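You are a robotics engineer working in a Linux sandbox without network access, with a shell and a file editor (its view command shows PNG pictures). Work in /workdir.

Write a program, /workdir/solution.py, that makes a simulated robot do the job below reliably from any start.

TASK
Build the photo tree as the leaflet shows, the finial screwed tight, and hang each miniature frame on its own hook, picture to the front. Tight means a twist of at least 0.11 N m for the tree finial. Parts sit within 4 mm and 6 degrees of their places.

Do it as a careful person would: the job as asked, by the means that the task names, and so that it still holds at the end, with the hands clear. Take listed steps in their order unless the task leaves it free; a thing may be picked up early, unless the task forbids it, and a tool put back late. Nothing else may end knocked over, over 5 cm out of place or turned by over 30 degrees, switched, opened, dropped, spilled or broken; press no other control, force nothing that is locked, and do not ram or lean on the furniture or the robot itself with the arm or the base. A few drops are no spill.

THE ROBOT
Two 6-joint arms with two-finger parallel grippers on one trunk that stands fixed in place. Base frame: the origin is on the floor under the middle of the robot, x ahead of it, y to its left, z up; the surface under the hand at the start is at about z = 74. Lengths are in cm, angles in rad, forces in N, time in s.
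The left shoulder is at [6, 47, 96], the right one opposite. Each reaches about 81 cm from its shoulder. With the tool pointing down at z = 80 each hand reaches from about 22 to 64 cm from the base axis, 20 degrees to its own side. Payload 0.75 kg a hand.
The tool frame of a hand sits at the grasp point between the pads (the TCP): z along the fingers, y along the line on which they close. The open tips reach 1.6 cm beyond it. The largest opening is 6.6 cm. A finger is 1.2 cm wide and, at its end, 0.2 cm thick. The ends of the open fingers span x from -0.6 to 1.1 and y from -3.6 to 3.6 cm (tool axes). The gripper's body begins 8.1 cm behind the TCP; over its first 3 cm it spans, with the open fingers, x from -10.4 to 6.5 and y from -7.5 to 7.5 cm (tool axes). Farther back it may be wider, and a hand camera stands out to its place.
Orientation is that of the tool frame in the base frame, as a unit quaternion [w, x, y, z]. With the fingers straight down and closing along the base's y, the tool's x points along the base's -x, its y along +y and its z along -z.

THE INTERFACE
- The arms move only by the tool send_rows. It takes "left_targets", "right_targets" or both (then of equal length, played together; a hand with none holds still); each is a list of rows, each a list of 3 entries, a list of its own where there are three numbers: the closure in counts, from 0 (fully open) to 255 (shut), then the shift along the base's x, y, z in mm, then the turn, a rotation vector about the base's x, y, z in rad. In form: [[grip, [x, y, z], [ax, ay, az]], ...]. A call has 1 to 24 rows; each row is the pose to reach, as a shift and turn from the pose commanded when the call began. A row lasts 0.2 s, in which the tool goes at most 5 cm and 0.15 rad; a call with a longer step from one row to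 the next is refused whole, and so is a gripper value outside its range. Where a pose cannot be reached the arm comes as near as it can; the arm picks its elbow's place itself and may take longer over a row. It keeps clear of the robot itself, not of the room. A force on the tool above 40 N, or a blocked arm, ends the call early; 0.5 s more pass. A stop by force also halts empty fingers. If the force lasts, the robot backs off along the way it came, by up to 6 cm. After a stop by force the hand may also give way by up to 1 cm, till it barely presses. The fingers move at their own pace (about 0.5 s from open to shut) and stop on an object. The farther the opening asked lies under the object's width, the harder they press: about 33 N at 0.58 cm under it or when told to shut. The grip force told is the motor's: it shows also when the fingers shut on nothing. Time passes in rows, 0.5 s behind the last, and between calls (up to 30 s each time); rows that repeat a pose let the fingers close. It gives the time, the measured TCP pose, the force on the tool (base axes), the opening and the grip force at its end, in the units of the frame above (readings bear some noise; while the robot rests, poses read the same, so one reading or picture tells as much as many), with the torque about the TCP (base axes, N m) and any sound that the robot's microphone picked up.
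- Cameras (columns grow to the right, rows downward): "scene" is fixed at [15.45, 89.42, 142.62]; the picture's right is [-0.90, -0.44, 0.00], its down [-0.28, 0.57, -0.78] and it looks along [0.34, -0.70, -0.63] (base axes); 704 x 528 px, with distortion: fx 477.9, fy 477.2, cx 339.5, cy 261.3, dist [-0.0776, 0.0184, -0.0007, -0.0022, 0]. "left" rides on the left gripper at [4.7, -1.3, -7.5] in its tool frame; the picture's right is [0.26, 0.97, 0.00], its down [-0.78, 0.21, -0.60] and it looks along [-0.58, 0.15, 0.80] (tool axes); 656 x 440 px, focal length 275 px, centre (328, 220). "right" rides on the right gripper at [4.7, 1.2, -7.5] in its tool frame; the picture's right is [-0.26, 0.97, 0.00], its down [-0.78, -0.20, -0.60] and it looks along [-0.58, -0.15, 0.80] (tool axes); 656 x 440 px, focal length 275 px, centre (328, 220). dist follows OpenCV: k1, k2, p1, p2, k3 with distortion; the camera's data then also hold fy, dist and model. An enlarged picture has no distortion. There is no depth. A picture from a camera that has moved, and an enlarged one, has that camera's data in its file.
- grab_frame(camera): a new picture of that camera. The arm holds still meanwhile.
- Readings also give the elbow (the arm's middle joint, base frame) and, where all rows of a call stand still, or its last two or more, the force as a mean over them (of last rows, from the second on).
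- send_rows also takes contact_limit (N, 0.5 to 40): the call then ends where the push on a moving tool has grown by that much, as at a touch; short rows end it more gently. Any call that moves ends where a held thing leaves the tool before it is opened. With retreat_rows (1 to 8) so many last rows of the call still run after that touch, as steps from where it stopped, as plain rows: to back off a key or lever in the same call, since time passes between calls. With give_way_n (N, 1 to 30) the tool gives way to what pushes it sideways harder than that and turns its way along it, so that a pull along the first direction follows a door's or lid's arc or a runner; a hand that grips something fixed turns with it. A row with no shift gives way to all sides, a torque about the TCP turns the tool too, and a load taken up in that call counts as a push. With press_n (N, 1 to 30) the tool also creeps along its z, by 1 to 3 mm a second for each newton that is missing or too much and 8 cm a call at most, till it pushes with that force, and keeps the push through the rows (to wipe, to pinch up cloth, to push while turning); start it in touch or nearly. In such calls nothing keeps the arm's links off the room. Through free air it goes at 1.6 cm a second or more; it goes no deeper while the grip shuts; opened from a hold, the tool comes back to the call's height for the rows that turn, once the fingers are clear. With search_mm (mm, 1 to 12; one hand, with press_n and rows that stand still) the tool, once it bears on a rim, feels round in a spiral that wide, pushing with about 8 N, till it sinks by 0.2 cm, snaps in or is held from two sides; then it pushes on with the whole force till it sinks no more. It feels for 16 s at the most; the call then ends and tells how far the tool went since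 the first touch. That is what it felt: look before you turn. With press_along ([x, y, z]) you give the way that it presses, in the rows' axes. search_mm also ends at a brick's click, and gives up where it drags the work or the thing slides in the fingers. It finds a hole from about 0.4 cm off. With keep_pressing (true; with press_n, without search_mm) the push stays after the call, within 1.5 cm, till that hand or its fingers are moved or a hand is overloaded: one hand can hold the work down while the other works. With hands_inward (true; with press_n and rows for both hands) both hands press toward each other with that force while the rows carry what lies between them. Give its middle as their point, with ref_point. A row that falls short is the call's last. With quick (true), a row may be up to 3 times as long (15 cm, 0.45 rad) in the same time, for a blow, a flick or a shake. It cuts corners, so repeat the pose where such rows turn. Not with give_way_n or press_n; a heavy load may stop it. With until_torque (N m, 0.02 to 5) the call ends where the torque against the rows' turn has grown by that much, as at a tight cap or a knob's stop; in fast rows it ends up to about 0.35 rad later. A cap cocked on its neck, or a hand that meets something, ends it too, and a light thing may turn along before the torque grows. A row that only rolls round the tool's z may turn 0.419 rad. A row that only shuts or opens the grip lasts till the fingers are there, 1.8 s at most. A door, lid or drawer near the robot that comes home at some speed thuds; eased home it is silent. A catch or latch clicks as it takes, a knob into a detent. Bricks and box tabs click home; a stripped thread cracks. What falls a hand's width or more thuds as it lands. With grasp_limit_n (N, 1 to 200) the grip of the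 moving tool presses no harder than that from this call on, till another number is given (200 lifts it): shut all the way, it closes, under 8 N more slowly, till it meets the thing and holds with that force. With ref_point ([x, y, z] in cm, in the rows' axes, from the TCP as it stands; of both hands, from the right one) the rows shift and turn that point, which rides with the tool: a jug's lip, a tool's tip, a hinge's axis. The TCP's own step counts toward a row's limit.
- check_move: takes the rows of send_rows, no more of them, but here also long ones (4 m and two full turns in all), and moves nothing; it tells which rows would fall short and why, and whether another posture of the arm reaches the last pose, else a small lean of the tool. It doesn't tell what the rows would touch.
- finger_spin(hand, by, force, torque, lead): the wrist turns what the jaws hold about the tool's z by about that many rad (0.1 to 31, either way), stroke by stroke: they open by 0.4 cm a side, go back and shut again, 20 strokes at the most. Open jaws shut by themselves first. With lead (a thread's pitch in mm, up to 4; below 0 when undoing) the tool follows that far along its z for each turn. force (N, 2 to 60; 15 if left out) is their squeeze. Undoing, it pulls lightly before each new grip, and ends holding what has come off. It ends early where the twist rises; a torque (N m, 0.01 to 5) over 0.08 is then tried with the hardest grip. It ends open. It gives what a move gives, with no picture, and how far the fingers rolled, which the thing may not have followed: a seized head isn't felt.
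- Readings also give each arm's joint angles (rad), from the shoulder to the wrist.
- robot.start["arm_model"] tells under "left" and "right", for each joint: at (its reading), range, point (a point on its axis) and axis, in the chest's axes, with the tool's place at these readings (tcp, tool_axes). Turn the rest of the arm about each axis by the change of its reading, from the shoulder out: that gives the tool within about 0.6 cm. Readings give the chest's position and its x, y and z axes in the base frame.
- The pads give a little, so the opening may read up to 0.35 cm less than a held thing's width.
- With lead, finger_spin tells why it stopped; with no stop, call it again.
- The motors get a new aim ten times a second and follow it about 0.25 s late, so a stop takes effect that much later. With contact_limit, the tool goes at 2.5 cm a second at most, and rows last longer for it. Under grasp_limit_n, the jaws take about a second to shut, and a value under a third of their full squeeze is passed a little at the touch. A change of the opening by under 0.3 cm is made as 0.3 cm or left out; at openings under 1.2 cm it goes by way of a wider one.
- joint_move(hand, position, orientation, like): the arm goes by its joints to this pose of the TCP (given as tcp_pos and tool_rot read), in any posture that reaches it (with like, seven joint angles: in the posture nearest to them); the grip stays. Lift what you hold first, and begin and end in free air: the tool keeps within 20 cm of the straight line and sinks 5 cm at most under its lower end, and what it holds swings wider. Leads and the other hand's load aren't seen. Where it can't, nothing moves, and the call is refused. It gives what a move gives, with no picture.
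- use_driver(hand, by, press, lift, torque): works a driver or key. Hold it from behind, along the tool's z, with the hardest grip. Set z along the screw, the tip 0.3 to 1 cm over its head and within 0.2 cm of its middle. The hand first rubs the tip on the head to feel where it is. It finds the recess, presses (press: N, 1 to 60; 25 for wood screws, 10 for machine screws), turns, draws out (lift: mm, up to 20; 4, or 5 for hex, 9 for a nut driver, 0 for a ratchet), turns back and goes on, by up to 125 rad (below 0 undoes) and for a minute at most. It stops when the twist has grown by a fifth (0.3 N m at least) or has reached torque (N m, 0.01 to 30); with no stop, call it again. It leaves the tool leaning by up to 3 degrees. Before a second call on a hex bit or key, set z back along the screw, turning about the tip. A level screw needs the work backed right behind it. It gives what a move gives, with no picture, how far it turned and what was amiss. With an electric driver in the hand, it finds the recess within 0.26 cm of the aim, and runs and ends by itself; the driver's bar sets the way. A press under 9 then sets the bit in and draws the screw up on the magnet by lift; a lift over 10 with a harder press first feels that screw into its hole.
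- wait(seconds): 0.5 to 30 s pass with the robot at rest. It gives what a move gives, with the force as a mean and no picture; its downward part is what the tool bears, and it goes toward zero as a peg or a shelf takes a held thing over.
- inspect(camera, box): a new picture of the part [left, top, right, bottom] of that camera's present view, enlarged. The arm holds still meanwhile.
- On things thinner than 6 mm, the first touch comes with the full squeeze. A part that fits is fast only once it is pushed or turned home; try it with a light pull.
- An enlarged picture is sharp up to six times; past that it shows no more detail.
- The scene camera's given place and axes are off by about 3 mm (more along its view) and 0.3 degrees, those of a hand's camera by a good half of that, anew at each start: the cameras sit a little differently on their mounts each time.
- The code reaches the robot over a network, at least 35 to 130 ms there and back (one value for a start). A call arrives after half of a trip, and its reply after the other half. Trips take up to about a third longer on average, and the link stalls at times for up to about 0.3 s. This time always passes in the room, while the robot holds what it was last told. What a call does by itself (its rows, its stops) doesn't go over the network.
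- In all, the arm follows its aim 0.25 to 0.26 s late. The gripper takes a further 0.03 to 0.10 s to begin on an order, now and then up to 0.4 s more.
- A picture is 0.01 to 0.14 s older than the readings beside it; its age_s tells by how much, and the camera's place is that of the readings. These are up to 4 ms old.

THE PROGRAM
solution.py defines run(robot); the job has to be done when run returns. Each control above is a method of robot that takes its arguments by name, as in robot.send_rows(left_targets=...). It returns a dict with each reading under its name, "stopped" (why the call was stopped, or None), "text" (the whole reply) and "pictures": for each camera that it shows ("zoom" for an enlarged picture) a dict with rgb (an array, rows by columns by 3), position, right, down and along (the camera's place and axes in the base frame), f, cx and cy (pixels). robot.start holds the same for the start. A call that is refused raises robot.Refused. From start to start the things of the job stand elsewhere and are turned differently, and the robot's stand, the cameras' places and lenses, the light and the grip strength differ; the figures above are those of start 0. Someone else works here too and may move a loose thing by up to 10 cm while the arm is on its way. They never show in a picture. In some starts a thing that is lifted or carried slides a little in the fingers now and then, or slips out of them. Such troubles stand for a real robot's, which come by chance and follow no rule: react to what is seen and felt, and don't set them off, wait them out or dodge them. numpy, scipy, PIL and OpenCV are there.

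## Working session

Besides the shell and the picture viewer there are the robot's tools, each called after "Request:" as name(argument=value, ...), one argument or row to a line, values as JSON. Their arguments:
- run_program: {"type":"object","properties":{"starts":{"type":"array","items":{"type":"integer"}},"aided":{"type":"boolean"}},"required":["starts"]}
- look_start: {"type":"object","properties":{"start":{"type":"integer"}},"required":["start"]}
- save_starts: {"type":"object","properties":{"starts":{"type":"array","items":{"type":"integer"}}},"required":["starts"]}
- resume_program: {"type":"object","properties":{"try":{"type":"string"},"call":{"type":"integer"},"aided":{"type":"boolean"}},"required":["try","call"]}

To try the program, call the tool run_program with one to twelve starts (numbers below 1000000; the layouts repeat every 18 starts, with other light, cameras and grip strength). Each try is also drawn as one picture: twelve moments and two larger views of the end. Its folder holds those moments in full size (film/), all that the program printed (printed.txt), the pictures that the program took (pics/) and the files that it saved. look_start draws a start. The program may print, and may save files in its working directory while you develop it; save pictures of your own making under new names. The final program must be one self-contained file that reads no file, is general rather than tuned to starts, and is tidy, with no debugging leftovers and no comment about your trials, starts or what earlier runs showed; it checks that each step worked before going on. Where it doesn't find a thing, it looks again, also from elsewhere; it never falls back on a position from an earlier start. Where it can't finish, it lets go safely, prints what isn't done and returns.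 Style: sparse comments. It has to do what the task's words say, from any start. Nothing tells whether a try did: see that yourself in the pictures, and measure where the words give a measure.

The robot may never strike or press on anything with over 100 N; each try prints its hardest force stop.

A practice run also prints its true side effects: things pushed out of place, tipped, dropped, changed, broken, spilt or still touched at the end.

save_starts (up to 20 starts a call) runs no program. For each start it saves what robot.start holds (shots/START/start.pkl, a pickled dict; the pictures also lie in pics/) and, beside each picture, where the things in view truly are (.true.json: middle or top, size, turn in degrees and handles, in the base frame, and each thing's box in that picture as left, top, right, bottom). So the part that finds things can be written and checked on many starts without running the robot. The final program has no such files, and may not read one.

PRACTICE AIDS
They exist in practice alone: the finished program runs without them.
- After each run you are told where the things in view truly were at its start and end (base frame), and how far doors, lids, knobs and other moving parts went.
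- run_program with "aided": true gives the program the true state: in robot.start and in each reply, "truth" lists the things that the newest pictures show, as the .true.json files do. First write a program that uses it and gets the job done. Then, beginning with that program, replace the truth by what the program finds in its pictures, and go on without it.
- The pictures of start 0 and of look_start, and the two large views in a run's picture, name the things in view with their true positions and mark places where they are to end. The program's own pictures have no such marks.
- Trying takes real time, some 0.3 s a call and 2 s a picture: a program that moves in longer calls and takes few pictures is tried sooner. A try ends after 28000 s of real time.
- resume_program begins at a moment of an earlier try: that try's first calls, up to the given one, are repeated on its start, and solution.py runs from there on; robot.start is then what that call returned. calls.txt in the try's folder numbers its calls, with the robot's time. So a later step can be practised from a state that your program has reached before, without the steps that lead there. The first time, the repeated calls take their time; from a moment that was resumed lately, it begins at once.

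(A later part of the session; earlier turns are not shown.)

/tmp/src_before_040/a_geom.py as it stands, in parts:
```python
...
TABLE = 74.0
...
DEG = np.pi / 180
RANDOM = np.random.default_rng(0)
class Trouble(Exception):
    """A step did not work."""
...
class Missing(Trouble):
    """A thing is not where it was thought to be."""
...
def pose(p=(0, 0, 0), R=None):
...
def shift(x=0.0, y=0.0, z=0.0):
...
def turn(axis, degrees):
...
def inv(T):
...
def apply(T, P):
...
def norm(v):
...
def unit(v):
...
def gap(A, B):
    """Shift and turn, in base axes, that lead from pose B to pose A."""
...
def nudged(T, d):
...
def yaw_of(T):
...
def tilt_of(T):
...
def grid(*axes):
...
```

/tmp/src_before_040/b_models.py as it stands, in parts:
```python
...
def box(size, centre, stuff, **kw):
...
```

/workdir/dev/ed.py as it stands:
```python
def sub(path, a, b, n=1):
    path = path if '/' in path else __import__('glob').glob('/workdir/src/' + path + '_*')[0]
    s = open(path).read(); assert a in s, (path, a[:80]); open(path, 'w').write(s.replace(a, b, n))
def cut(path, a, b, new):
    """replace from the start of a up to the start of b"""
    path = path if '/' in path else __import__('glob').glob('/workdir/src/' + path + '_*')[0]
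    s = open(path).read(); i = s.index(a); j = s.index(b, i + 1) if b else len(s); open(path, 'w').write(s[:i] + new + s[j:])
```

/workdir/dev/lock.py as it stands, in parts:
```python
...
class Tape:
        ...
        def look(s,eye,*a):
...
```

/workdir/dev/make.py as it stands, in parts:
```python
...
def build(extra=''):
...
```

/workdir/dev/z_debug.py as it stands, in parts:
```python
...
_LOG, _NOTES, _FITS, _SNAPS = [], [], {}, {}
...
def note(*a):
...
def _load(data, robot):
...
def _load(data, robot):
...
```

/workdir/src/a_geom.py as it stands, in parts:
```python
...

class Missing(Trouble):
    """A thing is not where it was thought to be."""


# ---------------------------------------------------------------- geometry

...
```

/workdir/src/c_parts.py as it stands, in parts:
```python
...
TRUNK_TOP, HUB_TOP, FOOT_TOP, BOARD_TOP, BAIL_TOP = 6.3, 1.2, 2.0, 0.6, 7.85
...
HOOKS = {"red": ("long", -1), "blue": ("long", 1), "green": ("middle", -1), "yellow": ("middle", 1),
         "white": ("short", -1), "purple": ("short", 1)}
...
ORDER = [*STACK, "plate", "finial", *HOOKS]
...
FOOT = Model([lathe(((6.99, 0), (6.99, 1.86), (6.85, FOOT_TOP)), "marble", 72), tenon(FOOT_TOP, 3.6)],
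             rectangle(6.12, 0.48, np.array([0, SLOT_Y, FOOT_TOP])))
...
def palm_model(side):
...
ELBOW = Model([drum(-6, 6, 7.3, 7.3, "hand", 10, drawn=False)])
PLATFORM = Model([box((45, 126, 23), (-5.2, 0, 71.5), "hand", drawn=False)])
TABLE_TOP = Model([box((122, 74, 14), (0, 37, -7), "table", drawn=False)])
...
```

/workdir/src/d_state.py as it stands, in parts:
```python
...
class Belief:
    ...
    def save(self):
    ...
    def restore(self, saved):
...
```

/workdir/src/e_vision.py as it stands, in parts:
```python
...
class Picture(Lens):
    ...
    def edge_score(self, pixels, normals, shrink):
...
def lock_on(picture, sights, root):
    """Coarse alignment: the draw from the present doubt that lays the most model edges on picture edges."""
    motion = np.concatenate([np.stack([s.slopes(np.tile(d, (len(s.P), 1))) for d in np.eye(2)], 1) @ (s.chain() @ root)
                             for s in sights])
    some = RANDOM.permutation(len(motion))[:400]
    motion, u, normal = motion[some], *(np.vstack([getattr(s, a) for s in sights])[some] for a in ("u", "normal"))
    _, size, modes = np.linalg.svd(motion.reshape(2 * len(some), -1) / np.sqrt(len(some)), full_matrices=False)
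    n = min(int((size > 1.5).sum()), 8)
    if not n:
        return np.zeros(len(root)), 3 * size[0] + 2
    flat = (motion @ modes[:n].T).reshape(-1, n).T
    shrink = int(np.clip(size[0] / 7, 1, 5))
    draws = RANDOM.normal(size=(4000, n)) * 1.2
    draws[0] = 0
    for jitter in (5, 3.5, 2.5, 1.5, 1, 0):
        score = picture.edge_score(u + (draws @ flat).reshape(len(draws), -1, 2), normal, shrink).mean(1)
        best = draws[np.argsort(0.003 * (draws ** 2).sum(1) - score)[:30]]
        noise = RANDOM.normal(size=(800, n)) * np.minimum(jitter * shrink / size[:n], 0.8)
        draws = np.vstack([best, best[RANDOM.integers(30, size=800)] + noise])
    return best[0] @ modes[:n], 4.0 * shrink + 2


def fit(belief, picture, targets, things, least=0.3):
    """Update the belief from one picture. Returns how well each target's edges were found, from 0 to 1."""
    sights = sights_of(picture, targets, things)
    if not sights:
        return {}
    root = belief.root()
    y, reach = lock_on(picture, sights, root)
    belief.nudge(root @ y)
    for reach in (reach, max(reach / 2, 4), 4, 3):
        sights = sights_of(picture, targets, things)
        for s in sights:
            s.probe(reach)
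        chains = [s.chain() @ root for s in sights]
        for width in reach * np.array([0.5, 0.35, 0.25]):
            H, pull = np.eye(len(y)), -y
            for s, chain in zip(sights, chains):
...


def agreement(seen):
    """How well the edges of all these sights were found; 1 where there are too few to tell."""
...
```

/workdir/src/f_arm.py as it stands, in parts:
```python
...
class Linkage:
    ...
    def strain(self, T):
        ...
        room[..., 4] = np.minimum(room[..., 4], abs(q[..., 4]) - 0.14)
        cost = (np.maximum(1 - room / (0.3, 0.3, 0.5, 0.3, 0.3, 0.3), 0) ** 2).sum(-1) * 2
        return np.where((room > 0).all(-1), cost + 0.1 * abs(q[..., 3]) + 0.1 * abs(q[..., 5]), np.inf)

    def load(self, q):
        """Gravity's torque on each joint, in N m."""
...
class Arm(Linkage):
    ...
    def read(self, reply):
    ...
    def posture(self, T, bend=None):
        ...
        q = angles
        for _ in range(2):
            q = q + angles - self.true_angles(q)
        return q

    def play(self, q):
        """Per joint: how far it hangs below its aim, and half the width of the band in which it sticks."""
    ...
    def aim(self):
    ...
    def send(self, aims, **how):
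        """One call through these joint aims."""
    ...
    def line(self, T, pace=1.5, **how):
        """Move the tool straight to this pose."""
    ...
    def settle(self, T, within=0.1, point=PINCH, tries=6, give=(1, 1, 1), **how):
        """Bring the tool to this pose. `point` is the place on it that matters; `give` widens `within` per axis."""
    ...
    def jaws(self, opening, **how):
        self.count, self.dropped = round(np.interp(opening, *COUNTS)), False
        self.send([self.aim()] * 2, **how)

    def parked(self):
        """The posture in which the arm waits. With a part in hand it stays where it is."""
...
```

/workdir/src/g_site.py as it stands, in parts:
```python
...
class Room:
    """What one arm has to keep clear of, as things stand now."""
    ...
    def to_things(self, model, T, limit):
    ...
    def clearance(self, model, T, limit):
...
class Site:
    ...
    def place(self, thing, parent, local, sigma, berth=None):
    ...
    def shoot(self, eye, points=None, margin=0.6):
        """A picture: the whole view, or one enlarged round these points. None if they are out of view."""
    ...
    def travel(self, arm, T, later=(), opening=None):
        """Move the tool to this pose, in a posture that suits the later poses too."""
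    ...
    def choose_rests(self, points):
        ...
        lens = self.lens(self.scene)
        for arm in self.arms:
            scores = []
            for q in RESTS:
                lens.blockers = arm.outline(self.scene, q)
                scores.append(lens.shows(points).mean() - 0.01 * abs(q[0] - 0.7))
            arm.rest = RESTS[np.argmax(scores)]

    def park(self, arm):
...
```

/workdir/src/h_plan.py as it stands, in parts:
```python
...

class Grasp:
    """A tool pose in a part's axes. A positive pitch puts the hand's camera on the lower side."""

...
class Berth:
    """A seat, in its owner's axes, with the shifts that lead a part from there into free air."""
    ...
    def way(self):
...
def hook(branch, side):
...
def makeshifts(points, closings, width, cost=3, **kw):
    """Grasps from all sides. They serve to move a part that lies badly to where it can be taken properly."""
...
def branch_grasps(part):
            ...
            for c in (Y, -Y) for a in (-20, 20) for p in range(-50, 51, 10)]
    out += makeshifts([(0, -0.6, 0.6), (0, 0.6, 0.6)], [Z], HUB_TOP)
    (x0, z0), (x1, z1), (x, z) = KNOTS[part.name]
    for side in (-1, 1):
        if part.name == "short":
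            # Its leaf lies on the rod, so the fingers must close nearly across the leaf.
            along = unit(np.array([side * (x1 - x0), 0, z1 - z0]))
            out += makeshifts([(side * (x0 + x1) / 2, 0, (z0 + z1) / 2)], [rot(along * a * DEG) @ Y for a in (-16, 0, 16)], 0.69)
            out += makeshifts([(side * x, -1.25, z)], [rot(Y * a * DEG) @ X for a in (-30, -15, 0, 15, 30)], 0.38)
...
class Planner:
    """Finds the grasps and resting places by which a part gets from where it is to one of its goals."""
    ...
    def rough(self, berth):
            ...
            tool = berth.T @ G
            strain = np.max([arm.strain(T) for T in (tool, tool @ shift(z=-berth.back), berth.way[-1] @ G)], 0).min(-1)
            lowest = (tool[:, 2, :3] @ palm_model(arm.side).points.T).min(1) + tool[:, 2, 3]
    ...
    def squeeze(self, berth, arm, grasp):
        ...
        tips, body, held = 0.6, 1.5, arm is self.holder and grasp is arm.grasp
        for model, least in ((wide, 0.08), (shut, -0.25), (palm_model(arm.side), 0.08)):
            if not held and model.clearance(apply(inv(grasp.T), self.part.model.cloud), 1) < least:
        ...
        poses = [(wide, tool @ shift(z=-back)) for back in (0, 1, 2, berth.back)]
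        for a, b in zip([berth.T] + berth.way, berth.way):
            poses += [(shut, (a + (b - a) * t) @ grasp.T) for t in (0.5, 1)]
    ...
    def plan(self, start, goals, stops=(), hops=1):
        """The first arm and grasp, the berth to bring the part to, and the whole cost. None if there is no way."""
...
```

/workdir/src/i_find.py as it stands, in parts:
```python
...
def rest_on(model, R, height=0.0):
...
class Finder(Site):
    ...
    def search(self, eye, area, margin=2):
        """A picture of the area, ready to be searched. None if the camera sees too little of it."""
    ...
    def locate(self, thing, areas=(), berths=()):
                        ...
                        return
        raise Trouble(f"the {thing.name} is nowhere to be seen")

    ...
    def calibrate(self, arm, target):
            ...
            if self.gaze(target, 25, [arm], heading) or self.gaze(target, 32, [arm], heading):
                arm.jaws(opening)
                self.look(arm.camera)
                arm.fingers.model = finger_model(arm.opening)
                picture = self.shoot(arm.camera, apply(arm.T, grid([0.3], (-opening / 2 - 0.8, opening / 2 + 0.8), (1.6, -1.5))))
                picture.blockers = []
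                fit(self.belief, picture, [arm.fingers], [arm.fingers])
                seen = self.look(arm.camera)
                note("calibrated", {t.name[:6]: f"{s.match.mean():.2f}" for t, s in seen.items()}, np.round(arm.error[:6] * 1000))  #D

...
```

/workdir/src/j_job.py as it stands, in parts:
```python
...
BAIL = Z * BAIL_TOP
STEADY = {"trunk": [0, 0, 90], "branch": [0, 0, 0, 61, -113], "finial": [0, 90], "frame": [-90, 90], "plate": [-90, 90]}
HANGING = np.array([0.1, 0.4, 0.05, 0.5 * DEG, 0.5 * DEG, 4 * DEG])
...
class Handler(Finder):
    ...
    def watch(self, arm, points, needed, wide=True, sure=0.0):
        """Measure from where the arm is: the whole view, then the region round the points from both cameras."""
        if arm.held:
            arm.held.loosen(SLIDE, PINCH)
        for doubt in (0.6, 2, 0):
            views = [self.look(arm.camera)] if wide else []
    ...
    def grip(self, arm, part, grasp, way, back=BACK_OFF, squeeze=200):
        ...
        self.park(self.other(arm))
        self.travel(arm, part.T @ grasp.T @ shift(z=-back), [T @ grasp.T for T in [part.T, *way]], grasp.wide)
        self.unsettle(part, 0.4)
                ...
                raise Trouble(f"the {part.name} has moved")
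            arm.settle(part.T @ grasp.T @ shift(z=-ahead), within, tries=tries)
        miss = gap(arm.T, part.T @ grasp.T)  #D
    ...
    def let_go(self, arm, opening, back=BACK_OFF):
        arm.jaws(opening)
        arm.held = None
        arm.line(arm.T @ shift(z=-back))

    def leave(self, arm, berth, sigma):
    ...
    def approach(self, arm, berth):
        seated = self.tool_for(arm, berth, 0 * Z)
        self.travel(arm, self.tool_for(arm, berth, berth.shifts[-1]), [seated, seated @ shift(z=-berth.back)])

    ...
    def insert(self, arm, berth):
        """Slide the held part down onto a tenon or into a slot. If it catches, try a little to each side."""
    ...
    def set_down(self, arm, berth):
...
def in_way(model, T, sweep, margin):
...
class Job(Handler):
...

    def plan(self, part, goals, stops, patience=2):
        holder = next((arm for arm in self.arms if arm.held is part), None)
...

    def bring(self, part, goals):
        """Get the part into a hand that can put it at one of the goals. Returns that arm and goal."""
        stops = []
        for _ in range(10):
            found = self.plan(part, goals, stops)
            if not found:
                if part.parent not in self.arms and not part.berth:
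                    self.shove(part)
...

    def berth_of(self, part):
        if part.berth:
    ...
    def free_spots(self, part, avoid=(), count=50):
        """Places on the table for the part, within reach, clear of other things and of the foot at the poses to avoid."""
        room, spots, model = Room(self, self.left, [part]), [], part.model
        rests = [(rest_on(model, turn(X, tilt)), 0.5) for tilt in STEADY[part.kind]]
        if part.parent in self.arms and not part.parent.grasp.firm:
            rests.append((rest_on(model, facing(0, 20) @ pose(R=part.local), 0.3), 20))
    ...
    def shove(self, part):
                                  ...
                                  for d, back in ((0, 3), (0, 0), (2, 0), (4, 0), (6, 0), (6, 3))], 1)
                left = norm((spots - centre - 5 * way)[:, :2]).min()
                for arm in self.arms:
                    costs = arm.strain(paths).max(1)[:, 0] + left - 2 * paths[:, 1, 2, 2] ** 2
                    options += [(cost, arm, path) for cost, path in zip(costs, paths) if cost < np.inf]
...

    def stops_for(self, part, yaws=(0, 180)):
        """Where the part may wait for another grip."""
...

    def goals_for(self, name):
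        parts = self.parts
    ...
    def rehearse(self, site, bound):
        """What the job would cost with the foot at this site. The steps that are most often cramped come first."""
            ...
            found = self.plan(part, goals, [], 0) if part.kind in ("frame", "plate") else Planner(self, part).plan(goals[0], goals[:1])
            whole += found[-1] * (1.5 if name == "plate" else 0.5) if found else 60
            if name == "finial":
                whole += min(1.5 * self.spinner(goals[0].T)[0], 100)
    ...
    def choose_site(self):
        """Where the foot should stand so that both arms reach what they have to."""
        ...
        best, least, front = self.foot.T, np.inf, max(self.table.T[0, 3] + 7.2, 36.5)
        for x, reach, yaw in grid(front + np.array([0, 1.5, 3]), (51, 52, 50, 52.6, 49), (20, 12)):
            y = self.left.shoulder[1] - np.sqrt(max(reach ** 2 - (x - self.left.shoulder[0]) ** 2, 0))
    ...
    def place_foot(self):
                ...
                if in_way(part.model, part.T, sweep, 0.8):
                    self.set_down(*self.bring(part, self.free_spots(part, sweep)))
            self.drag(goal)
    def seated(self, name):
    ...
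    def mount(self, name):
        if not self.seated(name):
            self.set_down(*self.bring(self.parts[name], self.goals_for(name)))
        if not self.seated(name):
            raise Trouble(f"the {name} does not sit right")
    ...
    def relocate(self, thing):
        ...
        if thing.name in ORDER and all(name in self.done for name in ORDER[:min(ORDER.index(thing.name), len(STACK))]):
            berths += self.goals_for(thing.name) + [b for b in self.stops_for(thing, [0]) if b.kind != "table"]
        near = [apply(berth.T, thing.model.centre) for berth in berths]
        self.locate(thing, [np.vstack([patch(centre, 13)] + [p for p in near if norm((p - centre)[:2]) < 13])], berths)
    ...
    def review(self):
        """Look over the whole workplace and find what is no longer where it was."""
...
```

```bash
cd /workdir; cp -r src /tmp/src_043; cat > /tmp/q3.py <<'E'
import sys,pickle,re,glob; sys.path.insert(0,'/workdir/dev')
import numpy as np
rows=[]
for d in sorted(glob.glob('/workdir/runs/04[23]_*')):
    s,L=pickle.load(open(d+'/log.pkl','rb')); arm=None
    for l in open(d+'/notes.txt'):
        m=re.match(r'\[(\d+)\] plan (.+?) (left|right) ',l)
        if m: arm=m.group(3); t0=int(m.group(1))
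        m=re.match(r'\[(\d+)\] left (red|blue|green|yellow|white|purple) (\S+) (.*)',l)
        if m:
            c=int(m.group(1))
            k=max(i for i in range(t0,c) if L[i][0]=='send_rows' and list(L[i][1].values())[0][0][0]==255)
            rows.append((L[k][2][arm+'_joint angles'][3],m.group(2),arm,d[-2:],k-t0,m.group(4)))
for r in sorted(rows)[:40]: print(r)
print(np.percentile([r[0] for r in rows],[10,25,50,75]), np.median([r[4] for r in rows]))
E
python3 /tmp/q3.py
```

```text
(0.415, 'green', 'right', '47', 11, '[-0.1  0.4  0.1 -0.4 -0.  -0.5]')
(0.539, 'green', 'right', '45', 16, '[ 0.7  0.4 -0.2  0.2 -0.6 -1.5]')
(0.578, 'white', 'right', '40', 16, '[ 1.5  2.   0.   1.1 -1.2 -3.6]')
(0.611, 'green', 'right', '37', 14, '[-1.2 -0.1  0.1 -0.8  0.9  0.3]')
(0.625, 'green', 'right', '57', 11, '[-0.5 -0.3  0.2 -0.8  0.2 -0.1]')
(0.637, 'green', 'right', '41', 12, '[-1.2  0.2  0.2 -0.1  0.8 -0.1]')
(0.667, 'green', 'right', '36', 14, '[-0.9  1.6  0.1  0.1  0.7 -1.7]')
(0.674, 'green', 'right', '44', 13, '[ 1.2 -1.3 -0.1 -0.  -1.1  5.4]')
(0.679, 'white', 'right', '38', 15, '[-0.3 -7.3 -0.9  0.6  0.3 -0.6]')
(0.688, 'red', 'right', '52', 14, '[ 1.1 -0.  -0.   0.1 -0.8  0.1]')
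(0.691, 'white', 'right', '42', 15, '[ 0.6 -0.9  0.2 -1.  -0.5  0.1]')
(0.738, 'white', 'right', '68', 16, '[-0.  -0.4  0.2 -0.1  0.  -0.6]')
(0.773, 'red', 'right', '48', 14, '[ 0.4  0.7  0.1 -0.3 -0.5 -0.1]')
(0.78, 'white', 'right', '66', 14, '[-0.4 -0.7  0.1 -0.1  0.3 -0.1]')
(0.792, 'green', 'right', '48', 11, '[-0.4 -0.6  0.2 -0.4  0.1  0.3]')
(0.799, 'green', 'right', '43', 12, '[-0.4 -0.3  0.  -0.3  0.2 -0.1]')
(0.901, 'white', 'right', '36', 13, '[-1.  -2.   0.4 -1.   0.7 -0.2]')
(0.915, 'white', 'right', '57', 12, '[ 0.2 -0.3  0.1  0.5 -0.2  0.3]')
(0.916, 'white', 'right', '44', 13, '[-1.  -0.9  0.1 -0.5  0.7 -0.6]')
(0.948, 'white', 'right', '48', 12, '[ 0.4 -1.5  0.2 -1.  -0.4 -0.1]')
(0.956, 'white', 'right', '37', 12, '[ 0.3  0.9  0.2  0.2 -0.3 -0.3]')
(0.958, 'white', 'right', '45', 13, '[-0.2  1.1  0.1  0.3  0.2 -0.2]')
(0.97, 'white', 'right', '41', 14, '[ 0.4 -0.6  0.1 -0.1 -0.4  0.4]')
(1.012, 'white', 'right', '47', 12, '[-0.5  2.6  0.1  0.2  0.4  0. ]')
(1.023, 'white', 'right', '43', 13, '[ 0.1  0.1  0.1  0.1 -0.1 -0.6]')
(1.19, 'white', 'right', '38', 137, '[-0.5 -1.2  0.3 -0.5  0.4  0.2]')
(1.211, 'purple', 'right', '38', 18, '[-0.9  0.2  0.4  0.1  0.8 -0.3]')
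(1.218, 'purple', 'right', '40', 10, '[-0.4 -1.5 -0.1  0.8  0.5  0.7]')
(1.312, 'purple', 'right', '48', 11, '[ 0.2 -0.3 -0.  -0.2 -0.1 -0.2]')
(1.323, 'yellow', 'right', '68', 12, '[-0.3 -0.4  0.1 -0.6  0.2 -5.8]')
(1.37, 'purple', 'right', '66', 11, '[ 0.5  0.6 -0.5 -0.3 -0.5 -2.2]')
(1.396, 'purple', 'right', '36', 11, '[-0.3  1.3  0.4 -0.   0.2 -0.3]')
(1.405, 'purple', 'right', '68', 11, '[-0.7 -0.6  0.3 -0.3  0.7 -0.5]')
(1.433, 'purple', 'right', '42', 15, '[ 0.7 -1.5  0.2 -0.5 -0.4 -0.7]')
(1.459, 'yellow', 'right', '48', 12, '[-0.6 -0.4  0.1 -1.   0.4 -0.1]')
(1.461, 'purple', 'right', '44', 7, '[ 0.1 -0.7  0.3 -1.2  0.2 -0.5]')
(1.464, 'yellow', 'right', '66', 9, '[ 0.1  1.5  0.1  0.6 -0.1 -3.4]')
(1.473, 'red', 'right', '66', 9, '[ 0.4  1.8 -0.8 -0.1  0.8  1.1]')
(1.499, 'yellow', 'right', '44', 9, '[-1.   1.2 -0.3 -0.2  0.9 -2.1]')
(1.532, 'purple', 'right', '37', 14, '[-0.2 -0.3  0.2  0.1  0.2 -0.9]')
[0.7751  1.3895  1.628   1.85225] 11.0
```

```bash
cd /workdir; cat > /tmp/e1.py <<'E'
import sys; sys.path.insert(0,'/workdir/dev')
from ed import *
V='/workdir/src/e_vision.py'
cut(V,'    shrink = int(np.clip(size[0] / 7, 1, 5))','\n\ndef fit(','''    shrink = int(np.clip(size[0] / 12, 1, 5))

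    def rate(draws):
        score = picture.edge_score(u + (draws @ flat).reshape(*draws.shape[:-1], -1, 2), normal, shrink).mean(-1)
        return score - 0.0015 * (draws ** 2).sum(-1)

    best = np.vstack([np.zeros(n), RANDOM.normal(size=(500 * n, n)) * 1.4])
    best = best[np.argsort(-rate(best))[:60]]
    for jitter, keep in ((5, 60), (4, 60), (3, 36), (2.5, 21), (2, 12), (1.5, 6), (1, 3), (0.7, 1)):
        noise = RANDOM.normal(size=(len(best), max(150 * n // len(best), 4), n)) * np.minimum(jitter * shrink / size[:n], 0.8)
        tried = best[:, None] + noise - noise[:, :1] * np.eye(noise.shape[1], 1)
        score = rate(tried)
        best = tried[np.arange(len(best)), score.argmax(1)][np.argsort(-score.max(1))[:keep]]
    return best[0] @ modes[:n], 4.0 * shrink + 2
''')
sub(V,'''        tried = best[:, None] + noise - noise[:, :1] * np.eye(noise.shape[1], 1)
''','''        noise[:, 0] = 0
        tried = best[:, None] + noise
''')
sub('a','''# ---------------------------------------------------------------- geometry''','''class Unseen(Trouble):
    """A search for a thing has failed."""


# ---------------------------------------------------------------- geometry''')
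sub('a','''class Missing(Trouble):
    """A thing is not where it was thought to be."""

''','''class Missing(Trouble):
    """A thing is not where it was thought to be."""

''')
sub('c','box((45, 126, 23), (-5.2, 0, 71.5)','box((45.6, 126, 23.6), (-4.9, 0, 71.8)')
sub('f','''        self.send([self.aim()] * 2, **how)

    def parked''','''        for _ in range(2):
            with contextlib.suppress(Stopped):
                return self.send([self.aim()] * 2, **how)

    def parked''')
sub('f','''        cost = (np.maximum(1 - room / (0.3, 0.3, 0.5, 0.3, 0.3, 0.3), 0) ** 2).sum(-1) * 2
''','''        cost = np.maximum(1 - room / (0.3, 0.3, 0.5, 0.3, 0.3, 0.3), 0) ** 2 @ (2, 2, 6, 2, 2, 2)
''')
# retreat
sub('h','''class Grasp:''','''def backed(T, distance):
    """Tool poses drawn back from a grasp. Near the table they rise steeply, as the robot's platform may be behind."""
    up = (Z - T[..., :3, 1] * T[..., 2:3, 1]) * 2 * (T[..., 2:3, 3] < TABLE + 7)
    out = T.copy()
    out[..., :3, 3] += distance * unit(up - T[..., :3, 2])
    return out


class Grasp:''')
sub('h','(tool, tool @ shift(z=-berth.back), berth.way[-1] @ G)','(tool, backed(tool, berth.back), berth.way[-1] @ G)')
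cut('h','        for model, least in ((wide, 0.08)','        for a, b in zip([berth.T]','''        poses, cloud = [(wide, backed(tool, back)) for back in (0, 1, 2, berth.back)], apply(berth.T, self.part.model.cloud)
        for model, T, least in [(shut, tool, -0.25), (palm_model(arm.side), tool, 0.08)] + [(*p, 0.08) for p in poses]:
            if not held and model.clearance(apply(inv(T), cloud), 1) < least:
                return np.inf
''')
sub('h','''    out += makeshifts([(0, -0.6, 0.6), (0, 0.6, 0.6)], [Z], HUB_TOP)
''','''    out += makeshifts([(0, -0.6, 0.6), (0, 0.6, 0.6)], [Z], HUB_TOP)
    # The hub's cheeks, beside the rods.
    for side, c, angle in itertools.product((-1, 1), (X, -X), np.arange(-84, 85, 12) * DEG):
        sin, cos = np.sin(angle), np.cos(angle)
        point = (0, side * (1 + abs(sin) + cos) / 2, 0.6 + 0.2 * sin)
        out.append(Grasp(point, c, (0, -side * cos, -sin), 0, 2.19, 1.5, 1.3, firm=False))
''')
sub('j','self.travel(arm, part.T @ grasp.T @ shift(z=-back), [T','self.travel(arm, backed(part.T @ grasp.T, back), [T')
sub('j','arm.settle(part.T @ grasp.T @ shift(z=-ahead), within, tries=tries)','arm.settle(backed(part.T @ grasp.T, ahead), within, tries=tries)')
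sub('j','''        arm.jaws(opening)
        arm.held = None
        arm.line(arm.T @ shift(z=-back))''','''        arm.held = None
        arm.jaws(opening)
        arm.line(backed(arm.T, back))''')
sub('j','[seated, seated @ shift(z=-berth.back)]','[seated, backed(seated, berth.back)]')
sub('j','''"frame": [-90, 90], "plate": [-90, 90]}''','''"frame": [0, -90, 90], "plate": [0, -90, 90]}''')
cut('j','    def plan(self, part, goals, stops, patience=2):','    def bring(','''    def plan(self, part, goals, stops, patience=3):
        """Plan straight to a goal, or else by way of other hooks or places on the table, which are kept in `stops`."""
        holder = next((arm for arm in self.arms if arm.held is part), None)
        start = None if holder else self.berth_of(part)
        planner = Planner(self, part, holder)
        found = planner.plan(start, goals)
        for enough in (8, 14, np.inf, np.inf)[:patience + 1]:
            if not found or found[-1] > enough:
                stops += self.spare_hooks(part) if enough == 8 and part.kind == "frame" else self.free_spots(part) if patience else []
                found = planner.plan(start, goals, stops, 4)
        return found

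''')
sub('j','''        stops = []
        for _ in range(10):''','''        stops = []
        for arm in self.arms:
            if arm.held is not part:
                self.put_by(arm.held)
        for _ in range(10):''')
sub('j','''    def berth_of(self, part):''','''    def put_by(self, part, avoid=()):
        """Move a part, if one is given, to a free place on the table."""
        if part:
            self.set_down(*self.bring(part, self.free_spots(part, avoid)))

    def berth_of(self, part):''')
sub('j','''        rests = [(rest_on(model, turn(X, tilt)), 0.5) for tilt in STEADY[part.kind]]
''','''        rests = [(rest_on(model, turn(X, tilt)), 0.5 + 2 * (part.kind in ("frame", "plate"))) for tilt in STEADY[part.kind]]
        if self.tree():
            avoid = [self.foot.T @ shift(x=x) for x in (-10, 0, 10)]
''')
cut('j','    def stops_for(self','    def goals_for(','''    def hooks(self):
        return [hook(self.parts[name], side) for name, side in HOOKS.values()]

    def spare_hooks(self, part):
        return [berth for berth in self.hooks() if not self.obstacles(part, berth)]

    def obstacles(self, frame, berth):
        """The parts that stand or hang where this frame would have to pass to get onto the hook."""
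        sweep, tree = np.vstack([apply(T, frame.model.cloud) for T in (berth.T, *berth.way)]), self.tree()
        parts = [t for t in self.things if t.name in ORDER and t is not frame and (t.kind == "frame" or t not in tree)]
        return [t for t in parts if t.model.clearance(apply(inv(t.T), sweep), 2) < (0.1 if t in tree else 1.2)]

''')
sub('j','''            whole += found[-1] * (1.5 if name == "plate" else 0.5) if found else 60
''','''            whole += found[-1] * (1.5 if name == "plate" else 0.5) if found else 15 if name in HOOKS else 60
            whole += 8 * len(self.obstacles(part, goals[0])) if name in HOOKS else 0
''')
sub('j','''                    self.set_down(*self.bring(part, self.free_spots(part, sweep)))''','''                    self.put_by(part, sweep)''')
sub('j','''        if not self.seated(name):
            self.set_down(*self.bring(self.parts[name], self.goals_for(name)))
''','''        part = self.parts[name]
        if not self.seated(name):
            for other in self.obstacles(part, self.goals_for(name)[0]) if name in HOOKS else ():
                self.put_by(other)
            self.set_down(*self.bring(part, self.goals_for(name)))
''')
sub('j','''            berths += self.goals_for(thing.name) + [b for b in self.stops_for(thing, [0]) if b.kind != "table"]
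''','''            hooks = [b for b in self.hooks() if thing.kind == "frame"]
            berths += [Berth(b.kind, b.owner, shift(y=y) @ b.seat, b.shifts, pivot=b.pivot) for b in hooks for y in (-0.8, 0, 0.8)]
            berths += self.goals_for(thing.name)
''')
sub('j','''        for arm in self.arms:
            self.park(arm)
        self.review()
        for thing in list(self.lost):''','''        for arm in self.arms:
            if isinstance(trouble, Unseen):
                self.put_by(arm.held)
            self.park(arm)
        self.review()
        for thing in list(self.lost):''')
sub('j','''                if arm.held:
                    self.set_down(*self.bring(arm.held, self.free_spots(arm.held)))
''','''                self.put_by(arm.held)
''')
sub('j','''                left = norm((spots - centre - 5 * way)[:, :2]).min()
                for arm in self.arms:
''','''                left = norm((spots - centre - 5 * way)[:, :2]).min()
                for arm in self.arms if left < max(norm((spots - centre)[:, :2]).min(), 4) else ():
''')
sub('i','raise Trouble(f"the {thing.name} is nowhere to be seen")','raise Unseen(f"the {thing.name} is nowhere to be seen")')
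sub('i','''                arm.jaws(opening)
                self.look(arm.camera)
''','''                arm.jaws(opening)
                picture, before, outcomes = self.shoot(arm.camera), self.belief.save(), []
                while len(outcomes) < 6 and all(mark < 0.72 for mark, _ in outcomes):
                    self.belief.restore(before)
                    outcomes.append((agreement(fit(self.belief, picture, self.things, self.things)), self.belief.save()))
                note("locks", np.round([mark for mark, _ in outcomes], 2))  #D
                self.belief.restore(max(outcomes, key=lambda outcome: outcome[0])[1])
''')
E
python3 /tmp/e1.py; cat > dev/plans.py <<'E'
# plans.py [layouts] : site choice and plan chains from the foot snapshots, nothing moves
import sys,types,time,re; sys.path.insert(0,'/workdir/dev')
from make import *
exec(build())
RUNS={int(d.split('start')[1])%18:d for d in sorted(glob.glob('/workdir/runs/04[23]_*'))}
def foot_job(L):
    d=RUNS[L]; c=int(re.search(r'\[(\d+)\] SNAP foot',open(d+'/notes.txt').read()).group(1))
    job=_load(pickle.load(open(d+'/fits.pkl','rb'))[2][c],types.SimpleNamespace())
    for a in job.arms: a.q=a.rest; a.frames=None
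    return job
def chain(job,part,goals,out):
    stops=[]; s=part.name[:6]+':'; c0=None
    for _ in range(10):
        f=job.plan(part,goals,stops)
        if not f: out.append(s+'NONE'); part.parent,part.local,part.pivot=goals[0].owner,goals[0].seat,goals[0].pivot; [setattr(a,'held',None) for a in job.arms]; return
        arm,g,b,c=f; c0=c if c0 is None else c0
        if arm.held is not part:
            part.parent,part.local,part.pivot=arm,inv(g.T),None; arm.held,arm.grasp=part,g; s+=arm.name[0].upper()+('' if g.firm else '~%.1f'%g.width)
        else:
            job.place(part,b.owner,b.seat,np.zeros(6),b); arm.held=None
            if b in goals: break
            s+='-'+b.kind[0]+('%d'%tilt_of(b.T) if b.kind=='table' else '')+'-'
    out.append(s+' %.1f'%c0)
def run_layout(L):
    job=foot_job(L); t=time.time(); _NOTES.clear(); site=job.choose_site(); out=[]; t1=time.time()-t
    best=min(float(l.split()[-1]) for l in _NOTES if ' site ' in l)
    for p in [t for t in job.things if t.parent is None and t.kind not in ('board','foot')]:
        d=gap(site,job.foot.T); sweep=[nudged(job.foot.T,d*s) for s in np.linspace(.1,1,10)]
        if in_way(p.model,p.T,sweep,0.8): out.append('MOVE'); chain(job,p,job.free_spots(p,sweep),out)
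    job.foot.local=site
    for n in ORDER:
        part=job.parts[n]
        for o in job.obstacles(part,job.goals_for(n)[0]) if n in HOOKS else (): out.append('MOVE'); chain(job,o,job.free_spots(o),out)
        chain(job,part,job.goals_for(n),out)
    print(L,np.round(site[:2,3],1),round(yaw_of(site)+90),'%.0f'%best,'|',' '.join(out),'| %.0fs %.0fs'%(t1,time.time()-t),flush=True)
if __name__=='__main__':
    for L in sys.argv[1:]: run_layout(int(L))
E
(python3 dev/plans.py 0 1 2 3 4 5 6 7 8 > /tmp/p1.txt 2>&1 & python3 dev/plans.py 9 10 11 12 13 14 15 16 17 > /tmp/p2.txt 2>&1; wait); cat /tmp/p1.txt /tmp/p2.txt
```

```text
0 [38.   8.6] 20 15 | lower :L 0.3 long:L 0.4 upper :L 0.3 middle:L 0.2 thread:L 0.3 short:L~0.4-t0-L 9.7 plate:R 1.5 finial:L 9.0 red:R-h-L 5.3 blue:R 2.9 green:R 2.4 yellow:R 1.3 white:R 2.3 purple:R 2.4 | 48s 53s
1 [38.   8.6] 20 16 | lower :L 0.3 long:L~2.2-t0-L 9.7 upper :L 0.3 middle:L 0.2 thread:L 0.3 short:L 1.4 plate:R 1.5 finial:L 0.1 red:R-h-L 5.3 blue:R 2.9 green:R 3.6 yellow:R 1.4 white:R 2.3 purple:R 2.4 | 39s 47s
2 [38.   7.3] 20 18 | lower :L 0.3 long:L 2.4 upper :L 0.3 middle:L 0.3 thread:L 0.5 short:L~0.4-t0-R 16.8 plate:R 2.2 finial:L 2.5 red:R-h-L 6.0 blue:R 2.9 green:R 2.1 yellow:R 2.0 white:R 2.2 purple:R 2.3 | 27s 36s
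3 [38.   8.6] 20 30 | lower :L 0.2 long:L 0.3 upper :L 0.3 middle:L 0.3 thread:L 0.3 short:L 1.2 plate:R 1.6 finial:L 0.0 red:R-h-L 5.3 blue:R 3.7 green:R 2.4 yellow:R 1.3 white:R 2.3 purple:R-t0-R 12.8 | 52s 55s
4 [36.5  6.1] 20 24 | lower :L 0.3 long:L 0.3 upper :L 0.3 middle:L 0.3 thread:L 0.8 short:L 0.3 plate:R 6.3 finial:L 2.2 red:R-h-L 6.8 blue:R 2.9 green:R 1.8 yellow:R 2.4 white:R 2.2 purple:R 2.7 | 25s 28s
5 [38.   8.6] 20 16 | lower :L 0.3 long:L 0.3 upper :L 0.3 middle:L 0.3 thread:L 0.3 short:L~0.4-t0-L 10.6 plate:R 1.7 finial:L 0.1 red:R-h-L 5.4 blue:R 2.9 green:R 2.7 yellow:R 1.9 white:R 2.2 purple:R 2.3 | 45s 51s
6 [37.5  8.1] 20 16 | lower :L 0.4 long:L 0.3 upper :L 0.3 middle:L 0.3 thread:L 0.3 short:L~0.4-t0-L 10.8 plate:R 1.7 finial:L 3.8 red:R-h-L 6.0 blue:R 3.2 green:R 1.8 yellow:R 2.2 white:R 2.2 purple:R 2.3 | 27s 33s
7 [38.   8.6] 20 16 | lower :L 0.3 long:L~2.2-t0-L 17.0 upper :L 0.3 middle:L 0.3 thread:L 0.3 short:L 1.9 plate:R 1.6 finial:L 1.4 red:R-h-L 5.3 blue:R 2.8 green:R 2.9 yellow:R 1.6 white:R 2.2 purple:R 2.3 | 48s 57s
8 [38.   8.6] 20 15 | lower :L 0.3 long:L 0.3 upper :L 0.3 middle:L 0.3 thread:L 0.3 short:L 3.0 plate:R 1.4 finial:L 0.1 red:R-h-L 5.3 blue:R 2.9 green:R 3.1 yellow:R 1.4 white:R 2.3 purple:R 2.4 | 46s 49s
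9 [38.   8.6] 20 16 | lower :L 0.3 long:L 0.2 upper :L 0.3 middle:L 0.2 thread:L 0.3 short:L 0.3 plate:R 1.7 finial:L 1.9 red:R-h-L 5.3 blue:R 2.9 green:R 3.4 yellow:R 1.5 white:R 2.3 purple:R 2.4 | 45s 47s
10 [38.   8.6] 20 16 | lower :L 0.3 long:L~2.2 17.7 upper :L 0.3 middle:L 1.2 thread:L 0.3 short:L 3.1 plate:R 1.9 finial:L 2.4 red:R-h-L 5.3 blue:R 2.9 green:R 3.4 yellow:R 1.7 white:R 2.2 purple:R 2.3 | 48s 58s
11 [38.   8.6] 20 16 | lower :L 0.3 long:L 0.3 upper :L 0.3 middle:L 0.3 thread:L 0.3 short:L 4.0 plate:R 1.9 finial:L 0.3 red:R-h-L 5.3 blue:R 2.9 green:R 3.1 yellow:R 1.8 white:R 2.2 purple:R 2.3 | 38s 40s
12 [41.2 10.1] 20 18 | MOVE long:L 5.6 lower :L 0.3 long:L 9.7 upper :L 0.3 middle:L 0.3 thread:L 0.3 short:L~0.4-t0-L 9.9 plate:R 1.8 finial:L 0.4 red:R-h-L 5.3 blue:R 3.0 green:R-h-L 5.4 yellow:R 1.2 white:R 2.7 purple:R 2.4 | 26s 35s
13 [36.9  7.7] 20 17 | lower :L 0.3 long:L~2.2 17.9 upper :L 0.3 middle:L 0.3 thread:L 0.3 short:L~2.2-t61-R~0.4-t0-R 25.0 plate:R 2.1 finial:L 0.1 red:R-h-L 6.2 blue:R 3.3 green:R 1.4 yellow:R 2.6 white:R 2.2 purple:R 2.3 | 38s 65s
14 [41.2 10.1] 20 18 | lower :L 0.3 long:L 0.3 upper :L 0.8 middle:L 0.3 thread:L 0.3 short:L 1.1 plate:R 1.6 finial:L 0.4 red:R-h-L 5.4 blue:R 3.3 green:R-h-L 5.3 yellow:R 1.6 white:R 2.6 purple:R 2.3 | 12s 14s
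15 [36.7  5. ] 20 17 | lower :L 0.3 long:L 2.5 upper :L 0.3 middle:L 0.3 thread:L 0.3 short:L 4.6 plate:R 1.7 finial:L 0.6 red:R-h-L 5.7 blue:R 2.9 green:R 0.7 yellow:R 1.9 white:R 2.2 purple:R 2.3 | 6s 10s
16 [38.   8.6] 20 42 | lower :L 0.3 long:L 0.4 upper :L 0.3 middle:L 0.3 thread:L 0.3 short:L 1.2 plate:R 4.3 finial:L 0.2 red:R-h-L 5.3 MOVE purple:R 3.1 blue:R-t0-R 11.1 green:R 3.0 yellow:R 0.6 white:R 3.6 purple:R 2.4 | 72s 76s
17 [36.5  7.4] 20 18 | lower :L 0.3 long:L 0.4 upper :L 0.3 middle:L 0.4 thread:L 0.3 short:L~2.2 18.0 plate:R 3.2 finial:L 1.2 red:R-h-L 6.2 blue:R 2.9 green:R 2.7 yellow:R 1.5 white:R 2.3 purple:R 2.4 | 47s 56s
```

```bash
cd /workdir; python3 - <<'E'
import sys; sys.path.insert(0,'/workdir/dev')
from ed import *
sub('j','''        if self.tree():
            avoid = [''','''        if self.tree() and part.kind == "frame":
            avoid = [''')
E
cat > /tmp/s16.py <<'E'
import sys; sys.path.insert(0,'/workdir/dev'); L=int(sys.argv[1]); sys.argv=sys.argv[:1]
exec(open('/workdir/dev/plans.py').read())
job=foot_job(L); print(np.round(job.frame_board.T[:2,3],1),np.round(job.branch_board.T[:2,3],1))
room = Room(job, job.left, [t for t in job.things if t.kind != "board"])
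for x in (36.5,39.5,42.5,45):
  for yaw in (0,10,20,28):
    o=[]
    for reach in (51,49,47.5,46,44.5):
        y=47-np.sqrt(reach**2-(x-6)**2); site=pose((x,y,TABLE))@turn(Z,yaw-90)
        o.append('%4.1f:%5.1f'%(y,job.rehearse(site,45)) if room.to_things(FOOT,site,1)>.7 else '   --     ')
    print(L,x,yaw,' '.join(o),flush=True)
E
(python3 /tmp/s16.py 16 > /tmp/p1.txt 2>&1 & python3 /tmp/s16.py 3 > /tmp/p2.txt 2>&1; wait); cat /tmp/p1.txt /tmp/p2.txt
```

```text
[ 38.  -16.8] [41.8 48.6]
16 36.5 0  6.1: 48.4  8.6: 36.1 10.6: 60.3 12.6: 60.3 14.6: 60.3
16 36.5 10  6.1: 52.8  8.6: 53.4 10.6: 43.3 12.6: 36.9 14.6: 60.3
16 36.5 20  6.1: 51.3  8.6: 50.9 10.6: 52.4 12.6: 23.0 14.6: 21.9
16 36.5 28  6.1: 50.4  8.6: 36.3 10.6: 36.5 12.6: 21.2 14.6: 18.2
16 39.5 0  8.5: 58.4 11.2: 60.3 13.3: 60.3 15.5: 60.3 17.7: 60.3
16 39.5 10  8.5: 54.7 11.2: 57.3 13.3: 60.3 15.5: 60.3 17.7: 60.3
16 39.5 20  8.5: 38.3 11.2: 39.4 13.3: 21.7 15.5: 60.3 17.7: 60.3
16 39.5 28  8.5: 36.9 11.2: 16.4 13.3: 17.4 15.5: 20.1 17.7: 60.3
16 42.5 0 11.4: 61.0 14.3: 60.3 16.6: 60.3 19.0: 60.3 21.5: 60.3
16 42.5 10 11.4: 61.0 14.3: 60.3 16.6: 60.3 19.0: 60.3 21.5: 60.3
16 42.5 20 11.4: 33.1 14.3: 60.3 16.6: 60.3 19.0: 60.3 21.5: 60.3
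16 42.5 28 11.4: 19.0 14.3: 19.6 16.6: 60.3 19.0: 60.3 21.5: 60.3
16 45 0 14.1: 61.0 17.3: 60.3 19.9: 60.3 22.6: 60.3 25.6: 60.3
16 45 10 14.1: 61.0 17.3: 60.3 19.9: 60.3 22.6: 60.3 25.6: 60.3
16 45 20 14.1: 61.0 17.3: 60.3 19.9: 60.3 22.6: 60.3 25.6: 60.3
16 45 28 14.1: 22.3 17.3: 60.3 19.9: 60.3 22.6: 60.3 25.6: 60.3
[ 43.7 -17.6] [44.8 47.7]
3 36.5 0  6.1: 33.5  8.6: 32.9 10.6: 60.3 12.6: 60.3 14.6: 60.3
3 36.5 10  6.1: 29.0  8.6: 29.1 10.6: 32.1 12.6: 33.7 14.6: 60.3
3 36.5 20  6.1: 26.5  8.6: 26.0 10.6: 27.5 12.6: 29.1 14.6: 18.5
3 36.5 28  6.1: 39.1  8.6: 25.8 10.6: 25.9 12.6: 13.2 14.6: 14.8
3 39.5 0  8.5: 33.3 11.2: 60.3 13.3: 60.3 15.5: 60.3 17.7: 60.3
3 39.5 10  8.5: 29.5 11.2: 31.6 13.3: 60.3 15.5: 60.3 17.7: 60.3
3 39.5 20  8.5: 34.5 11.2: 27.9 13.3: 17.2 15.5: 60.3 17.7: 60.3
3 39.5 28  8.5: 37.4 11.2: 11.7 13.3: 13.3 15.5: 15.8 17.7: 19.4
3 42.5 0 11.4: 61.0 14.3: 60.3 16.6: 60.3 19.0: 60.3 21.5: 60.3
3 42.5 10 11.4: 33.6 14.3: 60.3 16.6: 60.3 19.0: 60.3 21.5: 60.3
3 42.5 20 11.4: 19.8 14.3: 18.5 16.6: 60.3 19.0: 60.3 21.5: 60.3
3 42.5 28 11.4: 25.9 14.3: 15.1 16.6: 18.7 19.0: 60.3 21.5: 60.3
3 45 0 14.1: 61.0 17.3: 60.3 19.9: 60.3 22.6: 60.3 25.6: 60.3
3 45 10 14.1: 61.0 17.3: 60.3 19.9: 60.3 22.6: 60.3 25.6: 60.3
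3 45 20 14.1: 61.0 17.3: 60.3 19.9: 60.3 22.6: 60.3 25.6: 60.3
3 45 28 14.1: 17.4 17.3: 60.3 19.9: 60.3 22.6: 60.3 25.6: 60.3
```

```bash
cd /workdir; python3 - <<'E'
import sys; sys.path.insert(0,'/workdir/dev')
from ed import *
sub('j','grid(front + np.array([0, 1.5, 3]), (51, 52, 50, 52.6, 49), (20, 12))','grid(front + np.array([1.5, 0, 3]), (50, 49, 51, 47.7, 52, 46.5), (20, 25))')
E
(python3 dev/plans.py 0 1 2 3 4 5 6 7 8 > /tmp/p1.txt 2>&1 & python3 dev/plans.py 9 10 11 12 13 14 15 16 17 > /tmp/p2.txt 2>&1; wait); cat /tmp/p1.txt /tmp/p2.txt | sed 's/lower :L 0.[0-9] //; s/upper :L 0.[0-9] //; s/middle:L 0.[0-9] //; s/thread:L 0.[0-9] //'; grep -h '"tree foot"' -A12 shots/*/pics/000_scene.true.json | grep -o '"yaw": [-0-9.]*' | sort | uniq -c | head; python3 - <<'E'
import json,glob
print(sorted({round(t['yaw']) for f in glob.glob('/workdir/shots/*/pics/*.true.json') for t in json.load(open(f))['things'] if t['name']=='tree foot'}))
E
```

```text
0 [38.   8.6] 20 15 | long:L 0.4 short:L~0.4-t0-L 9.8 plate:R 1.5 finial:L 9.0 red:R-h-L 5.3 blue:R 2.9 green:R 2.4 yellow:R 1.3 white:R 2.3 purple:R 2.4 | 58s 63s
1 [38.   8.6] 20 16 | long:L~2.2-t0-L 9.7 short:L 1.4 plate:R 1.5 finial:L 0.1 red:R-h-L 5.3 blue:R 2.9 green:R 3.6 yellow:R 1.4 white:R 2.3 purple:R 2.4 | 48s 54s
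2 [38.   7.3] 20 18 | long:L 2.4 short:L~0.4-t0-R 16.5 plate:R 2.2 finial:L 2.5 red:R-h-L 6.0 blue:R 2.9 green:R 2.1 yellow:R 2.0 white:R 2.2 purple:R 2.3 | 19s 27s
3 [39.5 11.2] 25 18 | long:L 0.3 short:L 1.2 plate:R 1.7 finial:L 0.0 red:R-h-L 5.2 blue:R 3.7 green:R 4.2 yellow:R 1.3 white:R 2.3 purple:R 3.6 | 50s 52s
4 [36.5  6.1] 20 24 | long:L 0.3 short:L 0.3 plate:R 6.3 finial:L 2.2 red:R-h-L 6.8 blue:R 2.9 green:R 1.8 yellow:R 2.4 white:R 2.2 purple:R 2.7 | 18s 20s
5 [38.   8.6] 20 16 | long:L 0.3 short:L~0.4-t0-L 10.4 plate:R 1.7 finial:L 0.1 red:R-h-L 5.4 blue:R 2.9 green:R 2.7 yellow:R 1.9 white:R 2.2 purple:R 2.3 | 47s 52s
6 [37.5  8.1] 20 16 | long:L 0.3 short:L~0.4-t0-L 11.0 plate:R 1.7 finial:L 3.8 red:R-h-L 6.0 blue:R 3.2 green:R 1.8 yellow:R 2.2 white:R 2.2 purple:R 2.3 | 19s 25s
7 [38.   8.6] 20 16 | long:L~2.2-t0-L 12.4 short:L 1.9 plate:R 1.6 finial:L 1.4 red:R-h-L 5.3 blue:R 2.8 green:R 2.9 yellow:R 1.6 white:R 2.2 purple:R 2.3 | 57s 65s
8 [38.   8.6] 20 15 | long:L 0.3 short:L 3.0 plate:R 1.4 finial:L 0.1 red:R-h-L 5.3 blue:R 2.9 green:R 3.1 yellow:R 1.4 white:R 2.3 purple:R 2.4 | 45s 47s
9 [38.   8.6] 20 16 | long:L 0.2 short:L 0.3 plate:R 1.7 finial:L 1.9 red:R-h-L 5.3 blue:R 2.9 green:R 3.4 yellow:R 1.5 white:R 2.3 purple:R 2.4 | 47s 49s
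10 [38.   8.6] 20 16 | long:L~0.7-t0-L 12.6 middle:L 1.2 short:L 3.1 plate:R 1.9 finial:L 2.4 red:R-h-L 5.3 blue:R 2.9 green:R 3.4 yellow:R 1.7 white:R 2.2 purple:R 2.3 | 55s 64s
11 [38.   8.6] 20 16 | long:L 0.3 short:L 4.0 plate:R 1.9 finial:L 0.3 red:R-h-L 5.3 blue:R 2.9 green:R 3.1 yellow:R 1.8 white:R 2.2 purple:R 2.3 | 36s 38s
12 [41.2 10.1] 25 18 | MOVE long:L 1.8 long:L 1.2 short:L~0.4-t0-L 10.2 plate:R 1.6 finial:L 0.4 red:R-h-L 6.6 blue:R 3.0 green:R 2.5 yellow:R 1.2 white:R 2.3 purple:R 2.4 | 30s 37s
13 [36.9  7.7] 20 17 | long:L~2.2-t0-L 15.2 short:NONE plate:R 2.1 finial:L 0.1 red:R-h-L 6.2 blue:R 3.3 green:R 1.4 yellow:R 2.6 white:R 2.2 purple:R 2.3 | 33s 52s
14 [41.2 10.1] 25 18 | long:L 0.2 short:L 1.1 plate:R 1.4 finial:L 0.4 red:R-h-L 6.7 blue:R 3.4 green:R 2.5 yellow:R 1.5 white:R 2.2 purple:R 2.3 | 8s 11s
15 [36.7  5. ] 20 17 | long:L 2.5 short:L 4.6 plate:R 1.7 finial:L 0.6 red:R-h-L 5.7 blue:R 2.9 green:R 0.7 yellow:R 1.9 white:R 2.2 purple:R 2.3 | 3s 6s
16 [39.5 13. ] 25 23 | long:L 0.4 short:L 1.2 plate:R 4.7 finial:L 0.2 red:R-h-L 5.2 blue:R 3.1 green:R-h-L 5.1 yellow:R 1.3 white:R 3.8 purple:R 2.4 | 58s 60s
17 [36.5  7.4] 20 18 | long:L 0.4 short:L~2.2 18.0 plate:R 3.2 finial:L 1.2 red:R-h-L 6.2 blue:R 2.9 green:R 2.7 yellow:R 1.5 white:R 2.3 purple:R 2.4 | 57s 65s
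     52 "yaw": -101.0
      8 "yaw": -102.0
      6 "yaw": -104.0
     14 "yaw": -11.0
      2 "yaw": -116.0
      1 "yaw": -117.0
      2 "yaw": -119.0
      4 "yaw": -14.0
      2 "yaw": -147.0
      2 "yaw": -152.0
[-90]
```

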